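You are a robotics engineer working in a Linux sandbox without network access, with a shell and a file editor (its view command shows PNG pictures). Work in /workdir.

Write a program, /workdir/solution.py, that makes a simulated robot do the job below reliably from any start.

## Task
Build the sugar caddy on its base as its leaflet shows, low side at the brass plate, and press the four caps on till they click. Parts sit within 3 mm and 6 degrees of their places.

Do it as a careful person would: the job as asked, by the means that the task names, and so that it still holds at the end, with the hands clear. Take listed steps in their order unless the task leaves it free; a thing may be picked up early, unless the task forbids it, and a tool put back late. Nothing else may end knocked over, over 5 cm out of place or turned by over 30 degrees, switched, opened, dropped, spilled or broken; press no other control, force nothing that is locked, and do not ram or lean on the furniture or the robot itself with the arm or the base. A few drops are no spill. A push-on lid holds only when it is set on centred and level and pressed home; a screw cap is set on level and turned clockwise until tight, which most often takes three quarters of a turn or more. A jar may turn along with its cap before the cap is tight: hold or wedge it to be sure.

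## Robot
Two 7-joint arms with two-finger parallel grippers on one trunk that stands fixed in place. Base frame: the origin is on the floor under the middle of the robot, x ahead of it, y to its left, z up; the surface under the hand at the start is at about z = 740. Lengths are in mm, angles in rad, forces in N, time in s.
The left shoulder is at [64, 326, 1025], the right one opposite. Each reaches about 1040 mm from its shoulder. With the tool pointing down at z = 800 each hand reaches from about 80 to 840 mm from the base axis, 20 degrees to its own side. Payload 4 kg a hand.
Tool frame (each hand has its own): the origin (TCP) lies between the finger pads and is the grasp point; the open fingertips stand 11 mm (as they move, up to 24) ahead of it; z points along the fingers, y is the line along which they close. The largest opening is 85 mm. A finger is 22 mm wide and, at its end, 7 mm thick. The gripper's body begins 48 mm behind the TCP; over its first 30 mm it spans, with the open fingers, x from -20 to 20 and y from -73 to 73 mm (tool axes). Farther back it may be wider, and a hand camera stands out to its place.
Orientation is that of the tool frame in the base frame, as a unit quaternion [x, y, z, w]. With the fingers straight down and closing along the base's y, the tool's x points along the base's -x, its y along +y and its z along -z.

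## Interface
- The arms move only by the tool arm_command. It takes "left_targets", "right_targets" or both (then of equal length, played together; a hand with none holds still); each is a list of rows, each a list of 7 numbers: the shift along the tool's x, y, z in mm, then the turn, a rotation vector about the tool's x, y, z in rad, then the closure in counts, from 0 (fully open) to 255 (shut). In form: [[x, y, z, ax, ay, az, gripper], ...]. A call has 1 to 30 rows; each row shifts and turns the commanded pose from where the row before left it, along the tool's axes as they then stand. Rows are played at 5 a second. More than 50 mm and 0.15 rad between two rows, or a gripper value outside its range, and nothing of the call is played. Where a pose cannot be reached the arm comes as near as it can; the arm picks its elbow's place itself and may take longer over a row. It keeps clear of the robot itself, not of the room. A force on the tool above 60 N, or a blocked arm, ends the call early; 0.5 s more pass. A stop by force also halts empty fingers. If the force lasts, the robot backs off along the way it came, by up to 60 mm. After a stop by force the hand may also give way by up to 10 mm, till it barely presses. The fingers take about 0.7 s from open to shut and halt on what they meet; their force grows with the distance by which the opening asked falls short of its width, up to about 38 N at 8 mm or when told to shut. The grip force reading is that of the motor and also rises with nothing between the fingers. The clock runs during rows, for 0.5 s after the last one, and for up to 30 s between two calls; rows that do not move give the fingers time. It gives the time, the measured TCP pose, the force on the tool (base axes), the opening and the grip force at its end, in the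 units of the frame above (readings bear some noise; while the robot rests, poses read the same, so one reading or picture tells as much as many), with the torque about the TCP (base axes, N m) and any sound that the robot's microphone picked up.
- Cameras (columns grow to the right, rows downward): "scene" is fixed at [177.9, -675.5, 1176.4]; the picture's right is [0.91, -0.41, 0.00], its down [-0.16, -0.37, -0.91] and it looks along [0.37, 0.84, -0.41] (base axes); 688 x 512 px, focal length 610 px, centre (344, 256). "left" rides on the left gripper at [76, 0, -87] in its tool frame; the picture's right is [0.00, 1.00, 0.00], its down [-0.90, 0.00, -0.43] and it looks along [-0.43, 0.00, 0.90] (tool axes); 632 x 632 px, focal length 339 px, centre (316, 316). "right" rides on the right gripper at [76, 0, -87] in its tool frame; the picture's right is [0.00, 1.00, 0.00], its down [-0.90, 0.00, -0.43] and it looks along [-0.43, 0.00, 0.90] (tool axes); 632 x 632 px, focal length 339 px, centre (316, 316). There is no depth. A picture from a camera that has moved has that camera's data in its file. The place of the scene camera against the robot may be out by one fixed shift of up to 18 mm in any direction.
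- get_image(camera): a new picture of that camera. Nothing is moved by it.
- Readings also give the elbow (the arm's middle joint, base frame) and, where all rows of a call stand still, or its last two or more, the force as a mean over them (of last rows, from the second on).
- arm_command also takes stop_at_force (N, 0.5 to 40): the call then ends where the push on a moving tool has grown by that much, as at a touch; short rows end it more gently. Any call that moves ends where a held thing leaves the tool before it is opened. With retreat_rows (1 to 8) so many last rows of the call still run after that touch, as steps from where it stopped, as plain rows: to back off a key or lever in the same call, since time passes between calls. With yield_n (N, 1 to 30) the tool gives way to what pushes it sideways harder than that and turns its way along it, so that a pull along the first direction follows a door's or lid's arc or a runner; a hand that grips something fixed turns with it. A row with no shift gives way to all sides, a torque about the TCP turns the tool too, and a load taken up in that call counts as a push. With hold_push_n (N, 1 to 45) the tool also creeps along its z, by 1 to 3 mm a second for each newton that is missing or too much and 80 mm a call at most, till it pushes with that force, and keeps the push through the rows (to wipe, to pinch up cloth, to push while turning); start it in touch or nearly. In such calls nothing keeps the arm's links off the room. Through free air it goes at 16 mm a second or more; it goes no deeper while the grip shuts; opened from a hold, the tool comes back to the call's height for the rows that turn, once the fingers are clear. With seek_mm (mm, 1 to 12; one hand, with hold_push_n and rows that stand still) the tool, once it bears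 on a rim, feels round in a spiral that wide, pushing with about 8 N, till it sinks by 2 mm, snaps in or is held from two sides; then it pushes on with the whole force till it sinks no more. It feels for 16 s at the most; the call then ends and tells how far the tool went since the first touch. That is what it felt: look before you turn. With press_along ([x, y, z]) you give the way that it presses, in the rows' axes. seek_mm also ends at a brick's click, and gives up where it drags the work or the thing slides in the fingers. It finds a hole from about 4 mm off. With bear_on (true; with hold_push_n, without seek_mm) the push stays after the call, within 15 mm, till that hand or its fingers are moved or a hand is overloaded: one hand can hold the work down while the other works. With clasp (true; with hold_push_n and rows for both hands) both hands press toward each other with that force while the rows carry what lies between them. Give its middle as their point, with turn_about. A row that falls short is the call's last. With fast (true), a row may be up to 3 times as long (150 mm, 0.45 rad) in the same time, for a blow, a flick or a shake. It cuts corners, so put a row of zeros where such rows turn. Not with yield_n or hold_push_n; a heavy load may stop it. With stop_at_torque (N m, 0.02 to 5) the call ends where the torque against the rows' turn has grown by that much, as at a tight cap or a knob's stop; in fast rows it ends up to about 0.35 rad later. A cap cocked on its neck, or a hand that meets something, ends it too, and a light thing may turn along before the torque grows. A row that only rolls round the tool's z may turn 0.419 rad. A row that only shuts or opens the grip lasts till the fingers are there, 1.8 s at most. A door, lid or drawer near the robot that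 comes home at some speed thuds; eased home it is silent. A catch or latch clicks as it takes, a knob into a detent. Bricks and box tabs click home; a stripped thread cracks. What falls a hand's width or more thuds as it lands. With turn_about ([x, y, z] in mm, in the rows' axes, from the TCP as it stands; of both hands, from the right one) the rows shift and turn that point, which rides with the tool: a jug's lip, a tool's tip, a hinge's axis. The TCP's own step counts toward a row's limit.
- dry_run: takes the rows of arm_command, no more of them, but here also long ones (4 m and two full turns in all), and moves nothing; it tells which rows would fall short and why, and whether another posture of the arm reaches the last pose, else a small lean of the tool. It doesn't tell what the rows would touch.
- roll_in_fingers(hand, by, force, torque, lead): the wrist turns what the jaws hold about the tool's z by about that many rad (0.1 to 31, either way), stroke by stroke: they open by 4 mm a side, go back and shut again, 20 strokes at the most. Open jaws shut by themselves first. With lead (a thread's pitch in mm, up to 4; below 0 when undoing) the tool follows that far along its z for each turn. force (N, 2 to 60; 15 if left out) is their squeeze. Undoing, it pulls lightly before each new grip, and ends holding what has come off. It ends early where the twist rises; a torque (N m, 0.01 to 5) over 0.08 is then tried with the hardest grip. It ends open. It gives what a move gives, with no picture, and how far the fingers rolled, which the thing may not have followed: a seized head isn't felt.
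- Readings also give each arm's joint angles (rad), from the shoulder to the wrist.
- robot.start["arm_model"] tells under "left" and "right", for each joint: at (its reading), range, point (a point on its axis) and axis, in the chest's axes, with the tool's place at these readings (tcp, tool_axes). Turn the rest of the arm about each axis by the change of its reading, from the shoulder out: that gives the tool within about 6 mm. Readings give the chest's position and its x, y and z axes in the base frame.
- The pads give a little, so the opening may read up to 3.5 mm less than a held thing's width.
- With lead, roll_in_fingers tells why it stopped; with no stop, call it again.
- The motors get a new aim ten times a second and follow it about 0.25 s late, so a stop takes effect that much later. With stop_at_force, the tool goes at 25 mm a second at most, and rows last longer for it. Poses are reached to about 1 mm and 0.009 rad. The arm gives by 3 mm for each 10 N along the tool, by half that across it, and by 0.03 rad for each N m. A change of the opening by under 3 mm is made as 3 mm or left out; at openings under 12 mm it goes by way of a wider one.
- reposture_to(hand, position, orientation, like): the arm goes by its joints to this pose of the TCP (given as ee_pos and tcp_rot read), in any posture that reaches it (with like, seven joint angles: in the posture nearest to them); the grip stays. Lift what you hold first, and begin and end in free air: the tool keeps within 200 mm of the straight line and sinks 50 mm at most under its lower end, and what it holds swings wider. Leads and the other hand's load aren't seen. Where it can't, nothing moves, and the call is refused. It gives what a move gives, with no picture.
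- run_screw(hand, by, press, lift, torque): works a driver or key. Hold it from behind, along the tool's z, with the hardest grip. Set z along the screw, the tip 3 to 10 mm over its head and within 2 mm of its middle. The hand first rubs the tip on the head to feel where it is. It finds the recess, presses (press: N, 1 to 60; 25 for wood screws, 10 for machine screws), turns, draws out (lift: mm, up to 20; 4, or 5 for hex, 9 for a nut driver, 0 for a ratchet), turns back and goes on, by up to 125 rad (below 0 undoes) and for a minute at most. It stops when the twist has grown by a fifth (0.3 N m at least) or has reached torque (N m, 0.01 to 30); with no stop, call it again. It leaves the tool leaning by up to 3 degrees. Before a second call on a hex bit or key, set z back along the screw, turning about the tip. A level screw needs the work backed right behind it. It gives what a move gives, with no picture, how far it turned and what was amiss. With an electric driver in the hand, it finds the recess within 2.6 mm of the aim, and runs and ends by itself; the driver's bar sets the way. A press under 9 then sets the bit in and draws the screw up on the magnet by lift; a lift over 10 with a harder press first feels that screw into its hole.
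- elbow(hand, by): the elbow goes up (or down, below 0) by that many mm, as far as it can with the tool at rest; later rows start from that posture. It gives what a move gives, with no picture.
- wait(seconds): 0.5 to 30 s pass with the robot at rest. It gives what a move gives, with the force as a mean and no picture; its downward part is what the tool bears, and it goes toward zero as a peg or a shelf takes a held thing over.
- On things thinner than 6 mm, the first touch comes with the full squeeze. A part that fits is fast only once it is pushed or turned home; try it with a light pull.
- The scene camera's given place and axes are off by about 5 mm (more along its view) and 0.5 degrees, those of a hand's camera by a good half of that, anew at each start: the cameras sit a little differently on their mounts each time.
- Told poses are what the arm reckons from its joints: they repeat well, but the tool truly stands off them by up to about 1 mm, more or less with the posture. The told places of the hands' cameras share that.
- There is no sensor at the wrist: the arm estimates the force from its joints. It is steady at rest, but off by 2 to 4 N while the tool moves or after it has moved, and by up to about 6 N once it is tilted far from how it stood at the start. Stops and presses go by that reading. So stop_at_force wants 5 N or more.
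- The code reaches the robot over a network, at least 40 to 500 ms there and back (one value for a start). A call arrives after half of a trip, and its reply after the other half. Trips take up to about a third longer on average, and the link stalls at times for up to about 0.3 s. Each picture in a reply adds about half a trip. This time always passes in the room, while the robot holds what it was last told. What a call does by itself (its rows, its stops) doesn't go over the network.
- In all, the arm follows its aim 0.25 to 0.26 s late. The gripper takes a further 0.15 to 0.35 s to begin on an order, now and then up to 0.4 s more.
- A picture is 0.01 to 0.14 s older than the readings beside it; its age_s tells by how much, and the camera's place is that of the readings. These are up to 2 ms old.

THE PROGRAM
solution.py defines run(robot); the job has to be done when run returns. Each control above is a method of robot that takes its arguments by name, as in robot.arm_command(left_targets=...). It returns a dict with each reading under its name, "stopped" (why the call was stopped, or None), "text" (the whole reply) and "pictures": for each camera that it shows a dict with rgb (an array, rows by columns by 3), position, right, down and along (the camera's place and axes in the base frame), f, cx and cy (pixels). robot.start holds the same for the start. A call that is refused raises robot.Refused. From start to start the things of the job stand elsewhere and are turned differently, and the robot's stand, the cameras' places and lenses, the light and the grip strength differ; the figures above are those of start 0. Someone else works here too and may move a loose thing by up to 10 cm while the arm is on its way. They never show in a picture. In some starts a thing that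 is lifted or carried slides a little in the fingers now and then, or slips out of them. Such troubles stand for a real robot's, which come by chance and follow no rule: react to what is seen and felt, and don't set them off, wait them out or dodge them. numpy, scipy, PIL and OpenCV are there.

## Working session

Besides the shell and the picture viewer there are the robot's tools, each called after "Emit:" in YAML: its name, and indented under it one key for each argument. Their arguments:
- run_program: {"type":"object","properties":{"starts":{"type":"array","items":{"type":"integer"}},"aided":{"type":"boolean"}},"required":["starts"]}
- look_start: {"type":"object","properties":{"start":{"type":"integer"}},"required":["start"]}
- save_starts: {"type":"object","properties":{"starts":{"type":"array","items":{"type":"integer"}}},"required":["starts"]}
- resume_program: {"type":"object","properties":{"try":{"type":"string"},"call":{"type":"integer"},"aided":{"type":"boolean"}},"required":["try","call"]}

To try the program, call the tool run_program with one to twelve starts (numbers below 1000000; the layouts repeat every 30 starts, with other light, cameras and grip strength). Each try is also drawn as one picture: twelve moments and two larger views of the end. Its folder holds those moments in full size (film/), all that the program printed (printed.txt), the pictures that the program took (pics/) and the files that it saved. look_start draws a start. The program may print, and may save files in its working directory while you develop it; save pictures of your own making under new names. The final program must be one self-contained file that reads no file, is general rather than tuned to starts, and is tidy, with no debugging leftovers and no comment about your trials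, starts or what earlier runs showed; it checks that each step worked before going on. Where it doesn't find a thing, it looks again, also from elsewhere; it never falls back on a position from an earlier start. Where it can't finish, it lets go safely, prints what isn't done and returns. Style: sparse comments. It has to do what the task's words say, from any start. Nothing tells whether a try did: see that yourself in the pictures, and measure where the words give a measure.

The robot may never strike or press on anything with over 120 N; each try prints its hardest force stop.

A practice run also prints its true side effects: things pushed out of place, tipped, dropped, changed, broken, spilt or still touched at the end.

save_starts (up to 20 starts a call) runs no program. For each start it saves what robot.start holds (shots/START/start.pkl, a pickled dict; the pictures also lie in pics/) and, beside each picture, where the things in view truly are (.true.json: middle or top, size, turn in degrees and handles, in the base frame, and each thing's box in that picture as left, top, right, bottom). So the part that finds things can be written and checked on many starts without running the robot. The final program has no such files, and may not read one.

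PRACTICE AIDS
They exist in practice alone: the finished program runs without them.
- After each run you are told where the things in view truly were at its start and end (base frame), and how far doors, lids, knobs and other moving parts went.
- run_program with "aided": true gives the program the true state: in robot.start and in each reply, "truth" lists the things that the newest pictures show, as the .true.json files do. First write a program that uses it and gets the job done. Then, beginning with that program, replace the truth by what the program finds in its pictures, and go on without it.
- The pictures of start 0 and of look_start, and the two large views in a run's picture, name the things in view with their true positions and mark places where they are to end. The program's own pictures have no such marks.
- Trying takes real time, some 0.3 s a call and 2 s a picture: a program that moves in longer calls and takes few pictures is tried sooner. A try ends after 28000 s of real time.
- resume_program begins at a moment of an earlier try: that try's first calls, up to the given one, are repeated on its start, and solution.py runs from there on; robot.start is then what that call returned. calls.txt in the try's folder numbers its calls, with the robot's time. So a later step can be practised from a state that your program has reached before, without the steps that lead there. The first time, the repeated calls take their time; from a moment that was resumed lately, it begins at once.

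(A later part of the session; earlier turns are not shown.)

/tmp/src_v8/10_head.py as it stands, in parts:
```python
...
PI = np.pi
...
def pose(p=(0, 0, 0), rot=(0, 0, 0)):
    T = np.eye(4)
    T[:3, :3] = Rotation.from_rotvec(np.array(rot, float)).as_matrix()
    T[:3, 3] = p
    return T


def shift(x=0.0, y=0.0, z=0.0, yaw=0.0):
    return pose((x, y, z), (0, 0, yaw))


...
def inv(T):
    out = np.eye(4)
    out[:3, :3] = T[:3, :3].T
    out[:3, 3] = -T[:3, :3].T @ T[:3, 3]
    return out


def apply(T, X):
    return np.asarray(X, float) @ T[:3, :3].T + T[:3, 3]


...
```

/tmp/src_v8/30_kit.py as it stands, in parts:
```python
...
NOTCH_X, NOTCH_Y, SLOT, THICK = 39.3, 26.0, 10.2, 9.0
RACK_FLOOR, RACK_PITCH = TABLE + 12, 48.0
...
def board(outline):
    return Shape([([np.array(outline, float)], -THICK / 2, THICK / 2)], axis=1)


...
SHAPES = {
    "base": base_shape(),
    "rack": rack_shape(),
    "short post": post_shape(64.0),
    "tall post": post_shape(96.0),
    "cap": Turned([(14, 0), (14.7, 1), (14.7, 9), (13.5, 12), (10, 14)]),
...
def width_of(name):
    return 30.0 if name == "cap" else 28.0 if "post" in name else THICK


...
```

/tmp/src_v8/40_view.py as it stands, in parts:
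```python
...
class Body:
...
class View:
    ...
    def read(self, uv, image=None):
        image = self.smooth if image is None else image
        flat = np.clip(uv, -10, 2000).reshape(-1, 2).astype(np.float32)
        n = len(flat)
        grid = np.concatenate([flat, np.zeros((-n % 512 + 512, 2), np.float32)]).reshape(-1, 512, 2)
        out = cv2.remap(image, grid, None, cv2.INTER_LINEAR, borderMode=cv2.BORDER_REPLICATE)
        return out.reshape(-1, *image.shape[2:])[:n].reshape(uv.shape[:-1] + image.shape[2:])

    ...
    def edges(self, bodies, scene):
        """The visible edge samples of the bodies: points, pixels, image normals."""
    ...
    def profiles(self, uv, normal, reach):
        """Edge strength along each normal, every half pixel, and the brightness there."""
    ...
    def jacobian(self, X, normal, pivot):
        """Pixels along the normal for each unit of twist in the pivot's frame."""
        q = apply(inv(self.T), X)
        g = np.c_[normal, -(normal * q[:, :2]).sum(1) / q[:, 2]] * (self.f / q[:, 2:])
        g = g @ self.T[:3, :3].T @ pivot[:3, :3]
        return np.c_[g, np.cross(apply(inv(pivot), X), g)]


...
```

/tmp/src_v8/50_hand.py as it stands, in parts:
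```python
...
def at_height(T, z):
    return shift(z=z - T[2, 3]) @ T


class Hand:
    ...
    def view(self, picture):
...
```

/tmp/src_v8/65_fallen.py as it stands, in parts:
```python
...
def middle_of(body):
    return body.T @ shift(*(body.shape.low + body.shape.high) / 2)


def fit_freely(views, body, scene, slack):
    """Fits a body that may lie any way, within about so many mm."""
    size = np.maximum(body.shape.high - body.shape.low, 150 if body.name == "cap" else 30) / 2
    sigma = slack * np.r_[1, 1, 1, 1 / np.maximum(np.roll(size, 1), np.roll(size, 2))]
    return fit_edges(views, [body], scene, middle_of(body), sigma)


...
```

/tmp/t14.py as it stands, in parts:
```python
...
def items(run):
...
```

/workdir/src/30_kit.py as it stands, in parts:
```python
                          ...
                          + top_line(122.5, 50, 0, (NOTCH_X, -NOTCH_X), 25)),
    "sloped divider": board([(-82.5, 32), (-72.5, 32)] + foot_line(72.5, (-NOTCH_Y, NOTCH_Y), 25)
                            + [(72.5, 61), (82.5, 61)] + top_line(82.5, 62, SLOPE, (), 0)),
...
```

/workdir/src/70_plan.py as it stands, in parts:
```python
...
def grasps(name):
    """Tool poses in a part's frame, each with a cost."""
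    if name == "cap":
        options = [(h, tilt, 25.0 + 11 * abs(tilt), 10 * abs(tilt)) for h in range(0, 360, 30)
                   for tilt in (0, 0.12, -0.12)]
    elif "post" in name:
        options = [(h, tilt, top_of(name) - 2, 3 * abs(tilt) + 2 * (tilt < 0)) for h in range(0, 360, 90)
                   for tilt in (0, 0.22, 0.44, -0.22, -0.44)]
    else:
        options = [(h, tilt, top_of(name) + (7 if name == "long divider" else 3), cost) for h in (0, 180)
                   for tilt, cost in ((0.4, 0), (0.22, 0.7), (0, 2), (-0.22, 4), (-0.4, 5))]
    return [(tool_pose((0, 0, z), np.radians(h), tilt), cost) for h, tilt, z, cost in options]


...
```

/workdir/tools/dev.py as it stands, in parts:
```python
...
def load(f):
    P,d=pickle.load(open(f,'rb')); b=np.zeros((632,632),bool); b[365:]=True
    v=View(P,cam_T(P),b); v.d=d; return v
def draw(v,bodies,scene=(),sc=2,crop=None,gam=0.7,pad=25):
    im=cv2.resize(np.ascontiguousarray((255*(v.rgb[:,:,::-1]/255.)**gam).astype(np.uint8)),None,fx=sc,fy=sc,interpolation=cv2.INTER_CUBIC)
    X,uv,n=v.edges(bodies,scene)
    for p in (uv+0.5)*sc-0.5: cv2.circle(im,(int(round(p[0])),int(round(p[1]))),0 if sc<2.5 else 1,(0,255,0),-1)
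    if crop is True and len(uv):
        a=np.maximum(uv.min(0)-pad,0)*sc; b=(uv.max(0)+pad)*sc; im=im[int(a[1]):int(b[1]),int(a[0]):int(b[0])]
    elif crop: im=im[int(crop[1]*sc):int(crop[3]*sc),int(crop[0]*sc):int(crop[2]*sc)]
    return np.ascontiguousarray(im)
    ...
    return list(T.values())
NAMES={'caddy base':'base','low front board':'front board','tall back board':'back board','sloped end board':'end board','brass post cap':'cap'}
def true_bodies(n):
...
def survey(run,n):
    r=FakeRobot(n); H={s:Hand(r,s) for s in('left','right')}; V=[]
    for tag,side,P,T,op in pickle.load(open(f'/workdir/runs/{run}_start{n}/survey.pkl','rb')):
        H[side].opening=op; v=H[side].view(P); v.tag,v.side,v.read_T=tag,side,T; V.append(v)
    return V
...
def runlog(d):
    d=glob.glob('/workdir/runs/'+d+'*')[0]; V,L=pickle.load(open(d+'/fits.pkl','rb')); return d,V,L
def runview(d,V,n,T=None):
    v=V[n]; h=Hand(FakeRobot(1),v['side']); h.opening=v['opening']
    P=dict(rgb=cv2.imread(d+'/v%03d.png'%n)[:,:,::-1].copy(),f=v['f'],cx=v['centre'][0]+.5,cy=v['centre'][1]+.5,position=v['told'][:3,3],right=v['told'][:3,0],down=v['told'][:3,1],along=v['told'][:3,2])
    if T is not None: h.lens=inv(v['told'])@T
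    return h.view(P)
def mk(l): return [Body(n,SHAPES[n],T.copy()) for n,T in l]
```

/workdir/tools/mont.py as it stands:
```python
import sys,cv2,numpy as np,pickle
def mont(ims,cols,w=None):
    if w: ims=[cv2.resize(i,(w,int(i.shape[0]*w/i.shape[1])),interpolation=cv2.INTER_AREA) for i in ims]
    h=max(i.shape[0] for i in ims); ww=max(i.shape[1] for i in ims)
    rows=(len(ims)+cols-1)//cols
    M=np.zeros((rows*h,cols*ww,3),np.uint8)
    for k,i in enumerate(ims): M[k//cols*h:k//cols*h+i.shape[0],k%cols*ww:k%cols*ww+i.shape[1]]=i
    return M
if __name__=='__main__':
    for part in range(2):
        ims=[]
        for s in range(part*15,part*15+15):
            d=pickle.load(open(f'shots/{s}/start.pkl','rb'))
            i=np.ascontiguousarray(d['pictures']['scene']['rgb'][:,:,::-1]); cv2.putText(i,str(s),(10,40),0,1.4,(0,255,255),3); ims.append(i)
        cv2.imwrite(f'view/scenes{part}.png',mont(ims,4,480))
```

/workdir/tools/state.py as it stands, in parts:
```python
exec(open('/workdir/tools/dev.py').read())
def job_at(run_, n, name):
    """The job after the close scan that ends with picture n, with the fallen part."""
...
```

View /workdir/view/a.png

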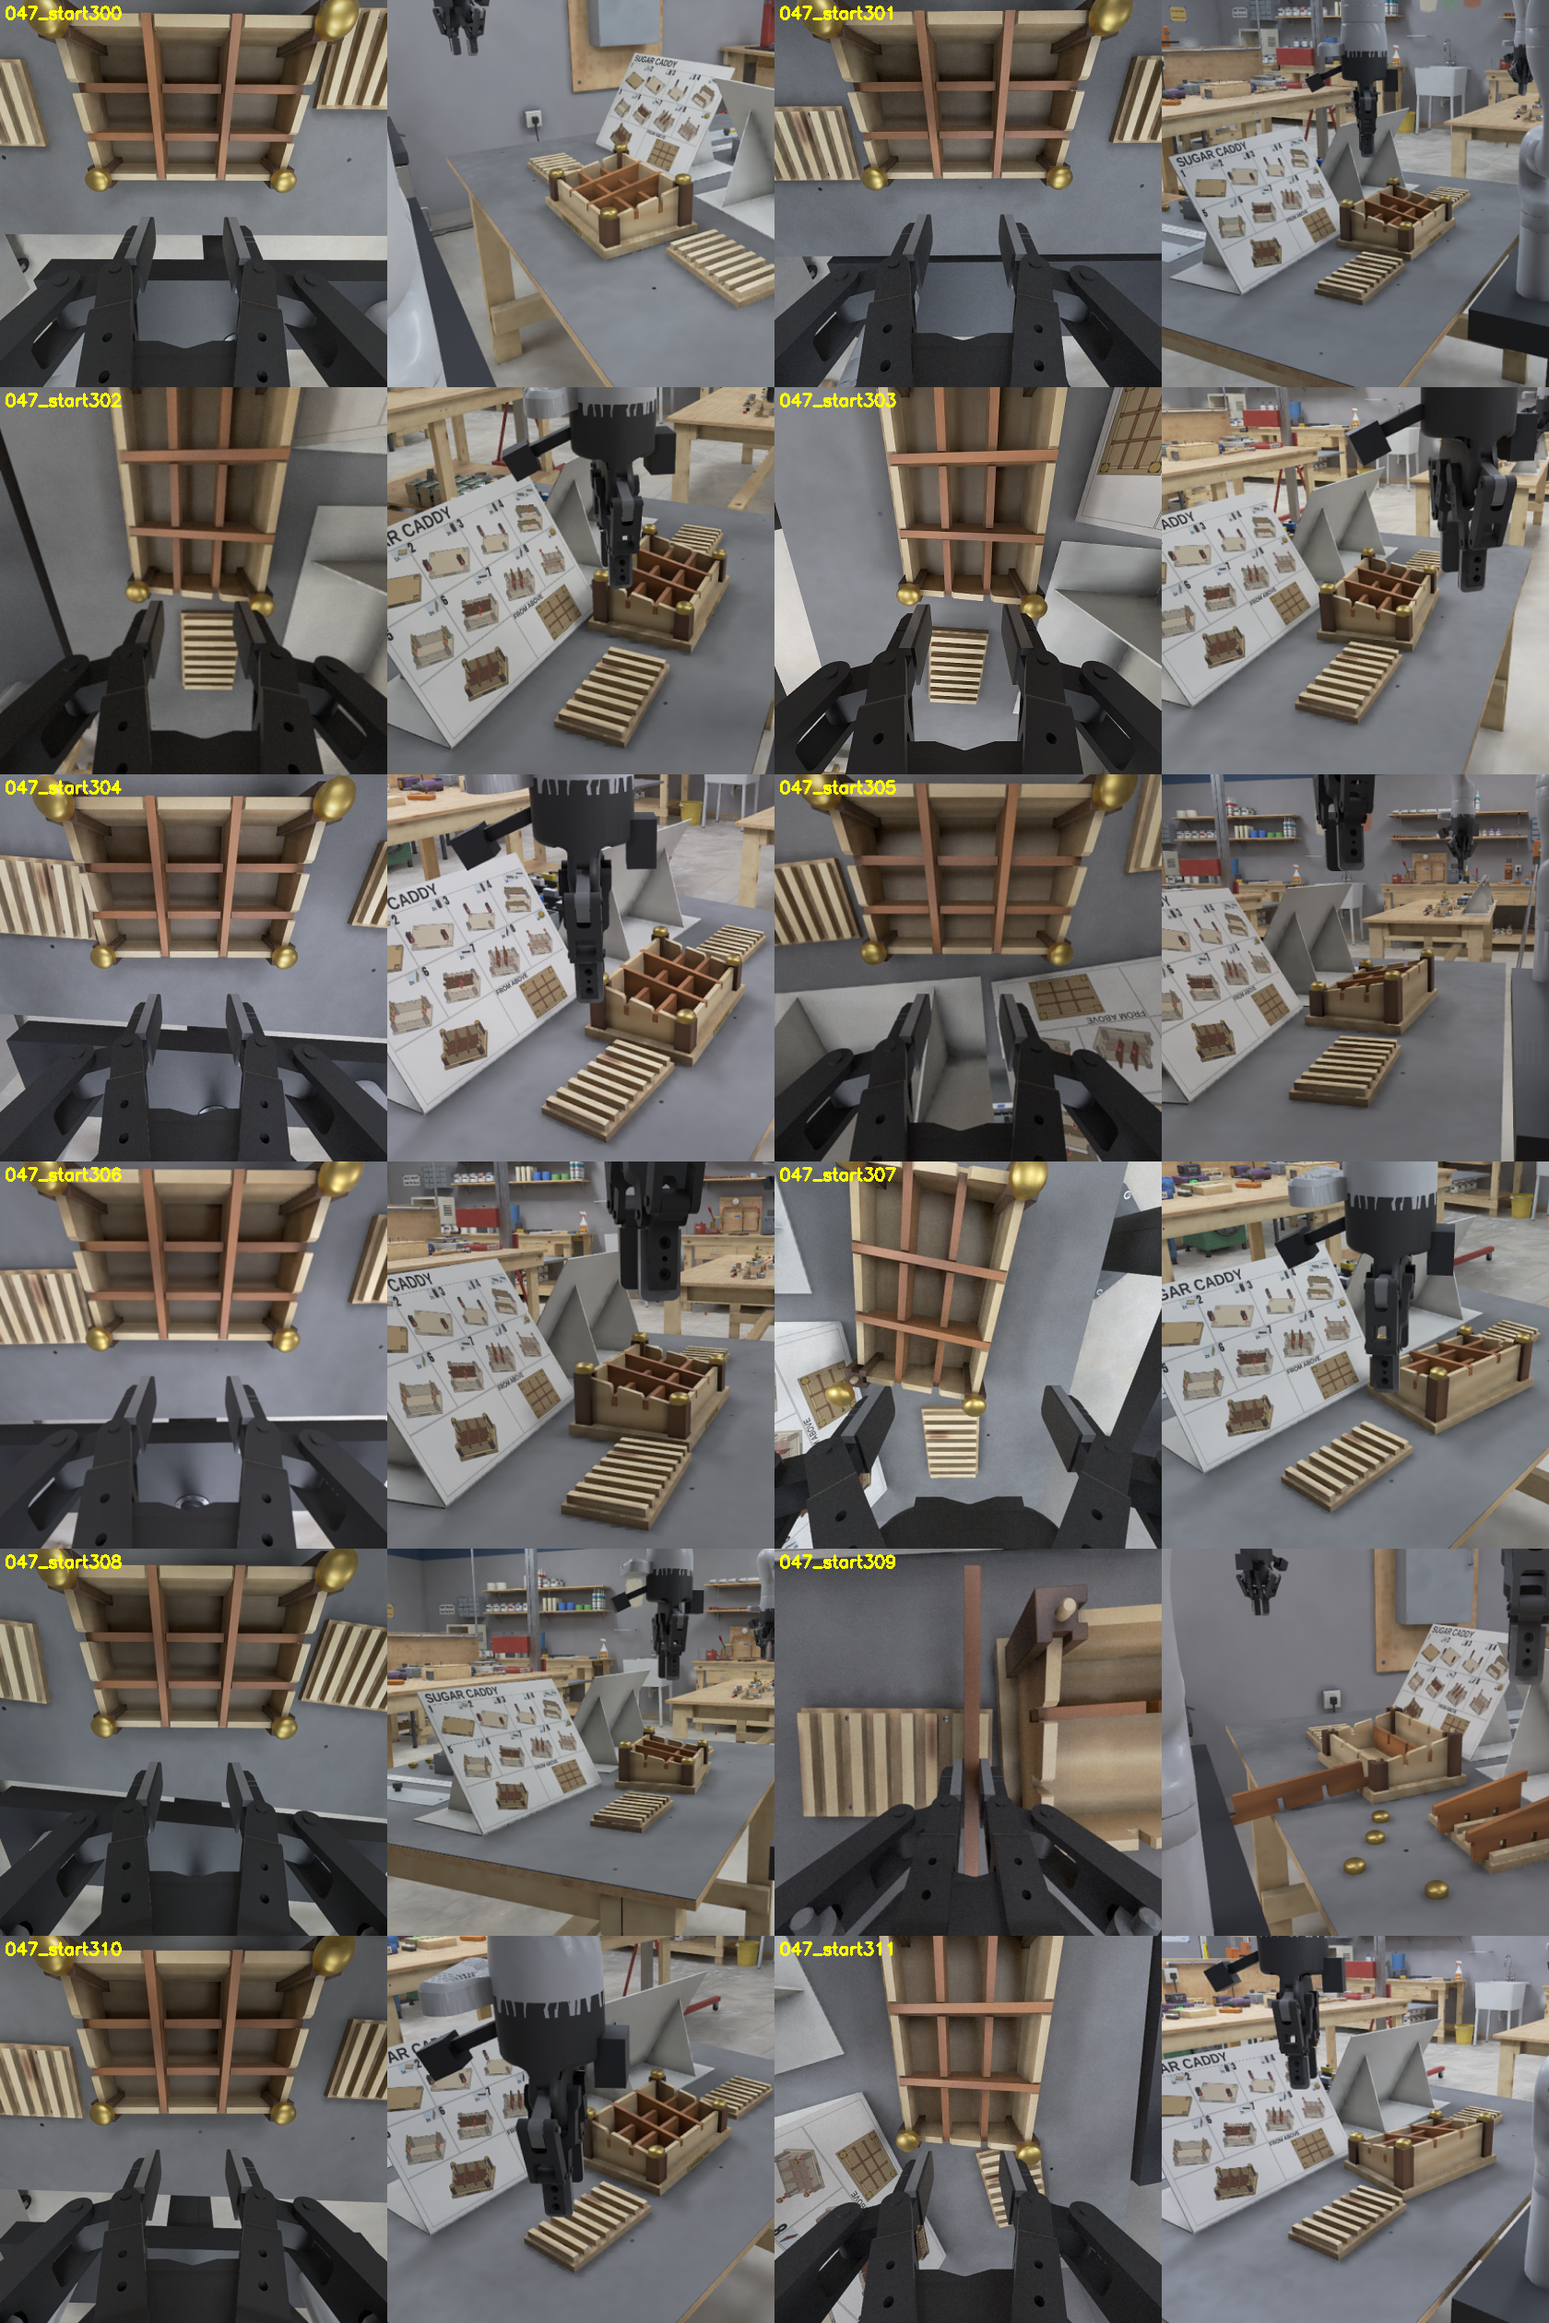

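```bash
cd /workdir; cat > /tmp/t32.py <<'E'
exec(open('/workdir/tools/dev.py').read())
import glob,re,collections
out=[]
for d0 in sorted(glob.glob('/workdir/runs/04[5-7]_start*')):
    d,V,L=runlog(d0.split('/')[-1])
    for i,l in enumerate(L):
        name=l['bodies'][0][0]
        if len(l['bodies'])==1 and width_of(name)==THICK and name in SHAPES and name not in('base','rack') and tuple(np.round(l['sigma'][:3],2))==(1.0,0.3,0.3):
            pre=[m for m in L[:i] if len(m['bodies'])==1 and m['bodies'][0][0]==name and m['n'] in (l['n']-1,l['n']-2)]
            out.append(dict(run=d0.split('/')[-1],name=name,l=l,pre=pre,V={n:V[n] for n in (l['n'],l['n']-1,l['n']-2)}))
pickle.dump(out,open('/tmp/grips.pkl','wb')); print(len(out))
ims=[]
for name in ('front board','back board','end board','long divider','sloped divider'):
    G=[g for g in out if g['name']==name and g['run'].split('start')[1] in ('303','307')][:2]
    for g in G:
        for l in g['pre'][:1]+[g['l']]:
            v=runview('/workdir/runs/'+g['run'],g['V'],l['n'],l['T'])
            im=draw(v,mk(l['bodies']),mk(l['scene']),sc=2,crop=(270,0,362,420))
            cv2.putText(im,g['run'][-3:]+name[:5],(2,14),0,.5,(0,0,255),1); ims.append(im)
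cv2.imwrite('/workdir/view/a.png',mont(ims,10))
E
python3 /tmp/t32.py
```

```text
212
```

View /workdir/view/a.png

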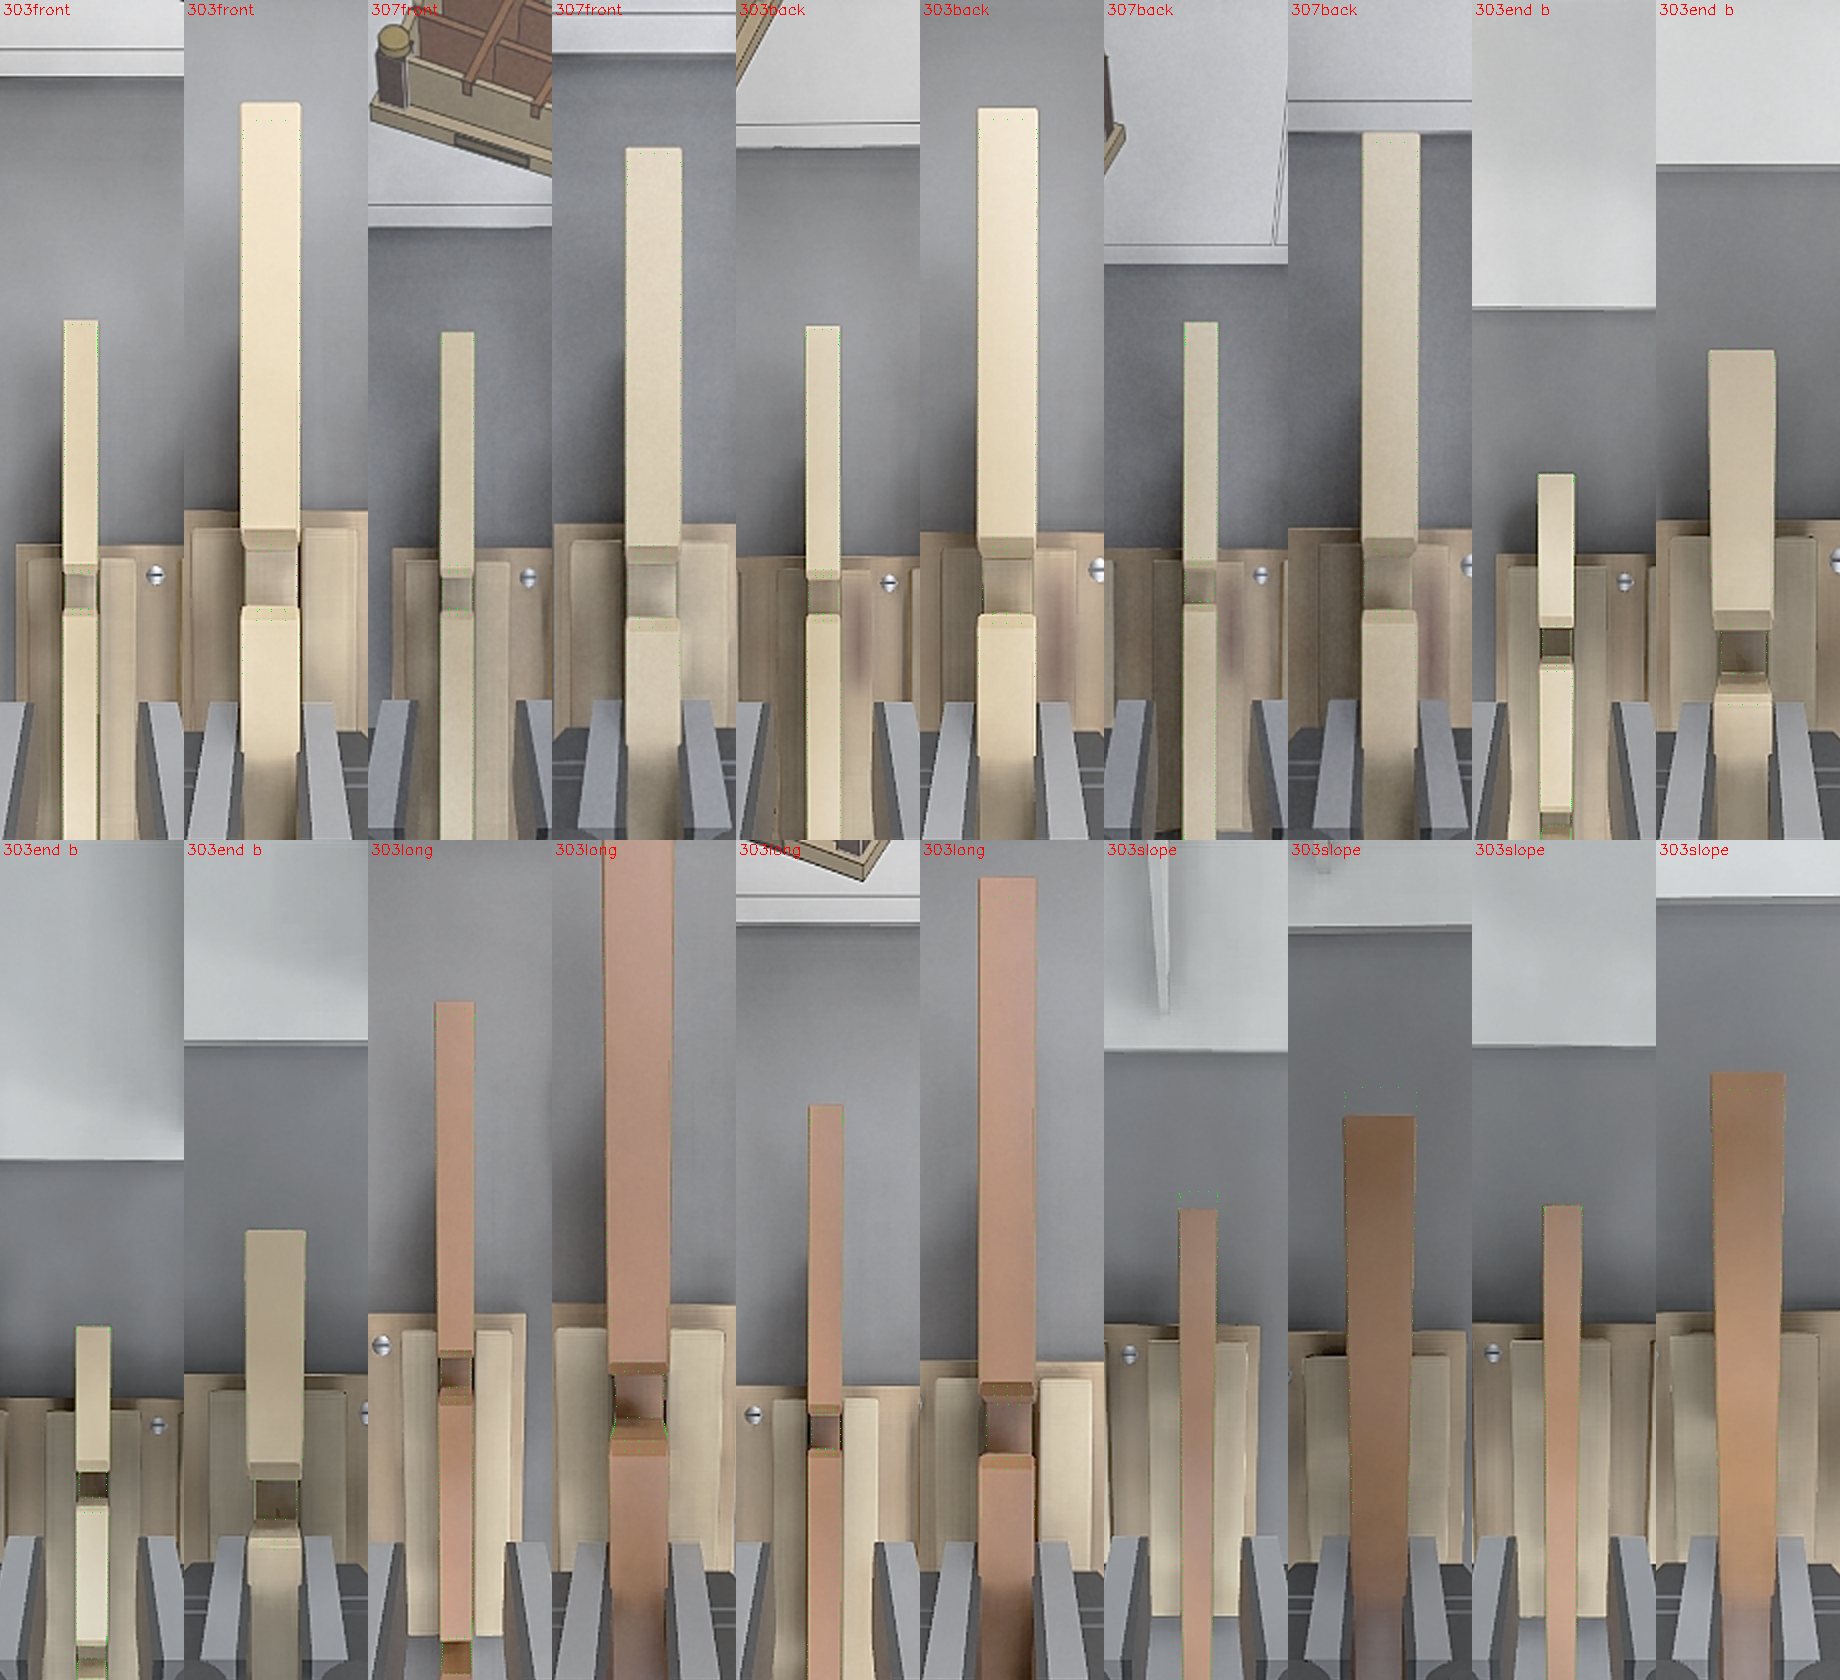

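```bash
cd /workdir; cat > /tmp/t33.py <<'E'
exec(open('/workdir/tools/dev.py').read())
import collections
def fit_lengthwise(view, board, scene, slack=3.0, rise=0.6):
    """Slides a board that is seen edge-on along its length, onto its end and its notches."""
    X, uv, normal = view.edges([board], scene)
    x, y, z = apply(inv(board.T), X).T
    cross, reach = (abs(y) < THICK / 3) & (z > 20), 45
    if not cross.any():
        return
    J = view.jacobian(X[cross], normal[cross], board.T)[:, [0, 2]]
    slope, light = view.profiles(uv[cross], normal[cross], reach)
    score = slope / (slope + 0.15 * (light + 25))
    for i in np.flatnonzero(abs(x[cross]) > board.shape.high[0] - 1):
        outward = score[i, ::1 if J[i, 0] * x[cross][i] > 0 else -1]
        outward[6:] = 2 * (outward[6:] - np.maximum.accumulate(outward)[:-6])
        outward[:6] = 0
    trial = np.array(list(itertools.product(np.arange(-2.5, 2.5, 0.02), np.arange(-2, 2.1, 0.25))))
    at = (2 * (trial * (slack, rise) @ J.T + reach)).clip(0, 4 * reach)
    value = sum(np.interp(a, np.arange(len(s)), s) for a, s in zip(at.T, score)) - 0.15 * (trial ** 2).sum(1)
    dx, dz = trial[value.argmax()] * (slack, rise)
    board.T = board.T @ shift(dx, 0, dz)
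    return dx,dz,value.max(),cross.sum()
G=pickle.load(open('/tmp/grips.pkl','rb')); R=collections.defaultdict(list)
for g in G:
    if len(g['pre'])<2: continue
    T0=g['pre'][0]['before'][0]; row=[]; old=[]
    for l in g['pre']+[g['l']]:
        v=runview('/workdir/runs/'+g['run'],g['V'],l['n'],l['T']); b=mk(l['bodies'])[0]
        far=np.sign(apply(inv(T0),v.T[:3,3])[0])
        old.append((inv(T0)@b.T)[0,3]*far)
        b.T=at_height(b.T,RACK_FLOOR)
        r=fit_lengthwise(v,b,mk(l['scene']))
        row+= [(inv(T0)@b.T)[0,3]*far, b.T[2,3]-RACK_FLOOR]
    R[g['name']].append((g['run'][-3:],row,old))
for k,v in R.items():
    A=np.array([r[1] for r in v]); O=np.array([r[2] for r in v])
    print(k,len(A),'x mean',A[:,::2].mean(0),'sd',A[:,::2].std(0),'z',A[:,1::2].mean(0),A[:,1::2].std(0))
    for nm,D in(('new',A[:,::2]),('old',O)):
        d=np.c_[D[:,1]-D[:,0],D[:,2]-D[:,1]]; print('   ',nm,'steps mean',d.mean(0),'sd',d.std(0),'max',abs(d).max(0))
    for r in v:
        if np.ptp(r[1][::2])>0.8: print('      ',r[0],np.array(r[1]),np.array(r[2]))
E
python3 /tmp/t33.py
```

```text
front board 26 x mean [-0.282 -0.236 -0.307] sd [0.643 0.675 0.706] z [-0.087 -0.012 -0.046] [0.298 0.319 0.269]
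    new steps mean [ 0.046 -0.07 ] sd [0.237 0.314] max [0.546 0.847]
    old steps mean [-0.266  0.045] sd [0.461 0.446] max [1.337 1.445]
       t28 [0.352 0.    0.898 0.    0.051 0.299] [0.352 0.718 0.411]
back board 25 x mean [-0.406 -0.478 -0.396] sd [0.692 0.733 0.776] z [0.042 0.108 0.066] [0.299 0.33  0.321]
    new steps mean [-0.072  0.082] sd [0.237 0.337] max [0.632 0.837]
    old steps mean [-0.228  0.064] sd [0.41  0.434] max [1.56  1.356]
       t24 [-0.363  0.151 -0.355  0.15   0.482  0.6  ] [ 0.179 -0.473  0.485]
       300 [-0.23   0.449  0.035  0.45   0.733 -0.301] [ 0.369 -0.565  0.79 ]
end board 53 x mean [-0.004  0.092  0.134] sd [0.88  0.951 0.97 ] z [ 0.082 -0.062 -0.376] [0.21  0.549 0.417]
    new steps mean [0.096 0.042] sd [0.272 0.3  ] max [0.784 0.74 ]
    old steps mean [0.352 0.019] sd [0.287 0.321] max [1.15 0.79]
long divider 55 x mean [-0.079 -0.156 -0.276] sd [1.292 1.276 1.347] z [-0.161 -0.142 -0.33 ] [0.307 0.281 0.346]
    new steps mean [-0.077 -0.12 ] sd [0.221 0.374] max [0.518 0.928]
    old steps mean [-0.096 -0.024] sd [0.446 0.387] max [1.331 1.227]
       t20 [-0.534 -0.45  -0.801 -0.    -1.374 -0.153] [-0.474 -0.981  0.246]
       303 [-1.23   0.15  -1.44  -0.3   -0.512  0.299] [-0.993 -1.263 -1.355]
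       307 [-0.577  0.002 -0.349 -0.    -1.228 -0.6  ] [-1.42  -0.531 -1.167]
       308 [-0.018  0.    -0.303  0.    -0.97  -0.599] [-0.018 -0.003 -0.728]
       309 [ 5.447  0.15   5.134 -0.15   4.577  0.448] [0.707 1.354 1.276]
sloped divider 53 x mean [-0.198 -0.11  -0.078] sd [1.203 1.158 1.19 ] z [ 0.026  0.232 -0.011] [0.278 0.289 0.12 ]
    new steps mean [0.088 0.032] sd [0.258 0.275] max [0.567 0.628]
    old steps mean [ 0.068 -0.121] sd [0.602 0.485] max [2.433 1.425]
```

```bash
cd /workdir; grep -n "tile\|fallen\|SETBACK\|=====" runs/047_start309/log.txt | sed -n 1,40p | cut -c1-150; cat tools/state.py; cat tools/resume.py; cat src/60_find.py | sed -n 1,60p
```

```text
29:p12 c49 ===== short post left 0 [301.88 122.89 740.00] [-118.00 -78.00 -12.00] -0.00
60:p22 c79 ===== short post right 0.11 [290.33 258.90 740.00] [118.00 -78.00 -12.00] -0.00
83:p30 c107 ===== tall post right 0.00 [329.79 48.79 740.00] [118.00 78.00 -12.00] -0.00
122:p42 c141 ===== tall post left 0 [273.31 -109.17 740.00] [-118.00 78.00 -12.00] -0.00
145:p50 c170 ===== front board left 0.70 [455.39 412.99 752.02] [0.00 -78.00 0.00] 0.22
168:p58 c199 ===== back board left 0.69 [455.41 316.99 751.86] [0.00 78.00 0.00] 0.40
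186:p65 c227 ===== end board right 0 [509.82 -263.64 751.36] [-118.00 0.00 0.00] 0.40
208:p73 c259 ===== end board left 0 [509.92 -167.64 751.32] [118.00 0.00 0.00] 0.40
214:p76 c274 SETBACK the end board slipped out of the fingers 
218:p86 c308 tile 4 308
219:p90 c318 fallen end board 0.93 [428.32 -63.24 760.34] 65.23
220:p90 c321 ===== catch end board right 5.47 72.67 [52.00 -15.11 36.33] 24.77
253:p101 c367 ===== long divider left 1.49 [455.43 268.99 751.79] [0.00 26.00 0.00] 0.22
271:p108 c395 ===== long divider left 0.70 [455.40 364.99 751.94] [0.00 -26.00 0.00] 0.22
277:p111 c406 SETBACK the long divider slipped out of the fingers 
280:p121 c443 tile 4 263
281:p125 c453 tile 4 305
282:p129 c463 fallen long divider 0.73 [445.53 364.60 775.78] 179.85
283:p129 c466 ===== catch long divider left 2.63 9.00 [-29.55 0.00 3.16] 30.13
310:p138 c506 SETBACK the long divider caught on an edge and tipped in the fingers 
318:p140 c513 SETBACK the long divider cannot be put down 
327:p148 c543 SETBACK the long divider cannot be put down 
337:p156 c579 ===== long divider left 0 [510.26 -167.38 752.00] [0.00 -26.00 0.00] 0.40
364:p165 c607 SETBACK the long divider caught on an edge and tipped in the fingers 
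372:p167 c614 SETBACK the long divider cannot be put down 
382:p175 c647 ===== long divider left 0.67 [455.52 412.66 752.00] [0.00 -26.00 0.00] 0.40
405:p183 c673 SETBACK the long divider caught on an edge and tipped in the fingers 
413:p185 c680 SETBACK the long divider cannot be put down 
exec(open('/workdir/tools/dev.py').read())
def job_at(run_, n, name):
    """The job after the close scan that ends with picture n, with the fallen part."""
    d,V,L=runlog(run_); st=int(d.split('start')[-1]); job=Job(FakeRobot(st))
    l=[l for l in L if l['n']<=n and l['bodies'][0][0]=='base' and len(l['scene'])>1][-1]
    B=mk(l['bodies']); job.base,job.built=B[0],B[1:]
    for b in job.built:
        ps=[s for s in STEPS if s[0]==b.name][0][1]; b.place=min(ps,key=lambda p:norm((job.base.T@p)[:3,3]-b.T[:3,3]))
    rest=[b for b in mk(l['scene']) if b.T[2,3]<765]
    job.racks=[b for b in rest if b.name=='rack']; job.loose=[b for b in rest if b.name!='rack']
    job.rack_x=max(r.T[0,3] for r in job.racks)
    import os
    f=f'/tmp/pose_{run_}_{n}.pkl'
    if os.path.exists(f): T=pickle.load(open(f,'rb'))
    else:
        far=[runview(d,V,k) for k in range(n-7,n-3)]; near=[runview(d,V,k) for k in range(n-3,n+1)]
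        cloud=edge_cloud(far,job.scene,job.rack_x)
        T=settle_fallen(near,name,guess_fallen(far,cloud,name,job.scene),job.scene)[1].T; pickle.dump(T,open(f,'wb'))
    part=Body(name,SHAPES[name],T); part.T=shift(z=max(0,TABLE-lowest(part)))@T; part.fallen=True
    return job,part
# usage: resume.py RUN PICTURE [extra.py]: builds a solution.py that goes on from the state after that picture
import subprocess,base64,zlib
exec(open('/workdir/tools/dev.py').read())
d,V,L=runlog(sys.argv[1]); n=int(sys.argv[2]); st=int(d.split('start')[-1])
l=[l for l in L if l['n']<=n and l['bodies'][0][0]=='base' and len(l['scene'])>1][-1]
lens={s:[v['lens'] for v in V if v['side']==s][-1] for s in('left','right')}
r=FakeRobot(st).start
state=dict(caddy=[(a,T.tolist()) for a,T in l['bodies']],rest=[(a,T.tolist()) for a,T in l['scene']],lens={k:v.tolist() for k,v in lens.items()},
           arm_model={s:{'point':np.array(r['arm_model'][s]['point']).tolist()} for s in lens},chest=list(map(float,r['chest position'])))
subprocess.run(['/workdir/tools/build.sh'])
code='''
_STATE = %r
def _resumed(self, attempt):
    bodies = [Body(n, SHAPES[n], np.array(T)) for n, T in _STATE["caddy"]]
    self.base, self.built = bodies[0], bodies[1:]
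    rest = [Body(n, SHAPES[n], np.array(T)) for n, T in _STATE["rest"]]
    self.racks = [b for b in rest if b.name == "rack"]; self.loose = [b for b in rest if b.name != "rack"]
    self.rack_x = max(r.T[0, 3] for r in self.racks)
    for h in self.hands:
        h.lens = np.array(_STATE["lens"][h.side]); h.closure = int(np.clip(255 - 3 * h.opening, 0, 255))
    for b in self.built:
        ps = [s for s in STEPS if s[0] == b.name][0][1]
        b.place = min(ps, key=lambda p: norm((self.base.T @ p)[:3, 3] - b.T[:3, 3]))
        b.checked = b.clicked = True
    _hook(self)
def _hook(job): pass
Job.find_kit = _resumed
_init = Job.__init__
def _init2(self, robot):
    robot.start["arm_model"] = _STATE["arm_model"]; robot.start["chest position"] = _STATE["chest"]
    _init(self, robot)
Job.__init__ = _init2
_ALL = STEPS
''' % state
if len(sys.argv)>3: code+=open(sys.argv[3]).read()
open('/workdir/solution.py','a').write(code)

# ---------------------------------------------------------------- finding things

CELL = 3.0
GRID = np.stack(np.meshgrid(np.arange(140, 820, CELL), np.arange(-780, 720, CELL), indexing="ij"), -1)


def hues(rgb):
    """Yellowness and redness."""
    r, g, b = np.moveaxis(np.log(rgb + 8), -1, 0)
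    return g - b, r - g


def colours(view):
    """Masks of the kit's materials, told apart by their hue against the table's grey."""
    if view.masks is None:
        yellow, red = hues(cv2.GaussianBlur(view.smooth, (0, 0), 0.7))
        uv = view.project(np.c_[GRID[45:165:3, ::3].reshape(-1, 2), np.full(40 * 167, TABLE)])
        y, r = (view.read(uv[view.shows(uv)], image) for image in (yellow, red))
        if len(y) > 50:
            grey = y + r < np.percentile(y + r, 20) + 0.06
            yellow, red = yellow - np.median(y[grey]), red - np.median(r[grey])
        brass = (yellow > 0.22) & (red < 0.37 * yellow)
        reddish = (red > 0.07) & (red > 0.8 * yellow)
        pale = (yellow > 0.14) & ~brass & ~reddish
        masks = {"brass": brass, "pale": pale, "red": reddish, "wood": pale | reddish,
                 "dark": reddish & (red > 0.95 * yellow)}
        view.masks = {name: mask.astype(np.float32) for name, mask in masks.items()}
    return view.masks


def uncovered(view, bodies):
    """The pixels that neither the gripper nor one of the bodies covers."""
    mask = view.blocked.astype(np.uint8)
    for body in bodies:
        X = apply(body.T, body.shape.corners)
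        if apply(inv(view.T), X)[:, 2].min() > 10:
            cv2.fillConvexPoly(mask, cv2.convexHull(view.project(X).round().astype(np.int32)), 1)
    mask[[0, -1]] = mask[:, [0, -1]] = 1
    return 1 - cv2.dilate(mask, np.ones((3, 3), np.uint8)).astype(np.float32)


def evidence(views, colour, heights, known=()):
    """For each cell of the table, from -1 to 1: do the views show this colour at these heights over it?"""
    votes, count = np.zeros(GRID.shape[:2], np.float32), 0.3 * len(heights)
    for view in views:
        free = uncovered(view, known)
        both = np.dstack([(2 * colours(view)[colour] - 1) * free, free])
        for z in heights:
            seen = view.read(view.project(np.dstack([GRID, np.full(GRID.shape[:2], z)])), both)
            votes, count = votes + seen[..., 0], count + seen[..., 1]
    return (votes / count).astype(np.float32)


def peaks(score, number, apart):
    """The best cells that lie some way apart."""
    score, found = score.copy(), []
    for _ in range(number):
        i = np.unravel_index(score.argmax(), score.shape)
        found.append((i, float(score[i])))
```

```bash
cd /workdir; cat > /tmp/t34.py <<'E'
exec(open('/workdir/tools/state.py').read())
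job,part=job_at('047_start309',129,'long divider')
d,V,L=runlog('047_start309')
job.loose=[b for b in job.loose if not (b.name=='long divider')]
near=[runview(d,V,k) for k in range(126,130)]
print([ (b.name,b.T[:3,3].round()) for b in job.loose])
print(middle_of(part)[:3,3],part.T[2,2])
for T in (np.eye(4),pose(rot=(PI,0,0)),pose(rot=(0,PI,0)),pose(rot=(0,0,PI))):
    for s in (0,-10,10):
        m=shift(*(part.shape.low+part.shape.high)/2)
        b=Body(part.name,part.shape,part.T@m@shift(x=s)@T@inv(m)); t=time.time()
        f=fit_freely(near,b,job.scene,2); print(np.diag(T)[:3],s,'%.2f'%f.support,f.count,middle_of(b)[:3,3],'%.2f'%(time.time()-t))
cv2.imwrite('/workdir/view/a.png',mont([draw(v,[part],job.scene,sc=1.5) for v in near],2))
E
python3 /tmp/t34.py
```

```text
Traceback (most recent call last):
  File "/tmp/t34.py", line 2, in <module>
    job,part=job_at('047_start309',129,'long divider')
             ~~~~~~^^^^^^^^^^^^^^^^^^^^^^^^^^^^^^^^^^^
  File "<string>", line 18, in job_at
  File "/workdir/src/65_fallen.py", line 185, in settle_fallen
    _, support, body = max(tried, key=lambda t: t[0])
                       ~~~^^^^^^^^^^^^^^^^^^^^^^^^^^^
ValueError: max() iterable argument is empty
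```

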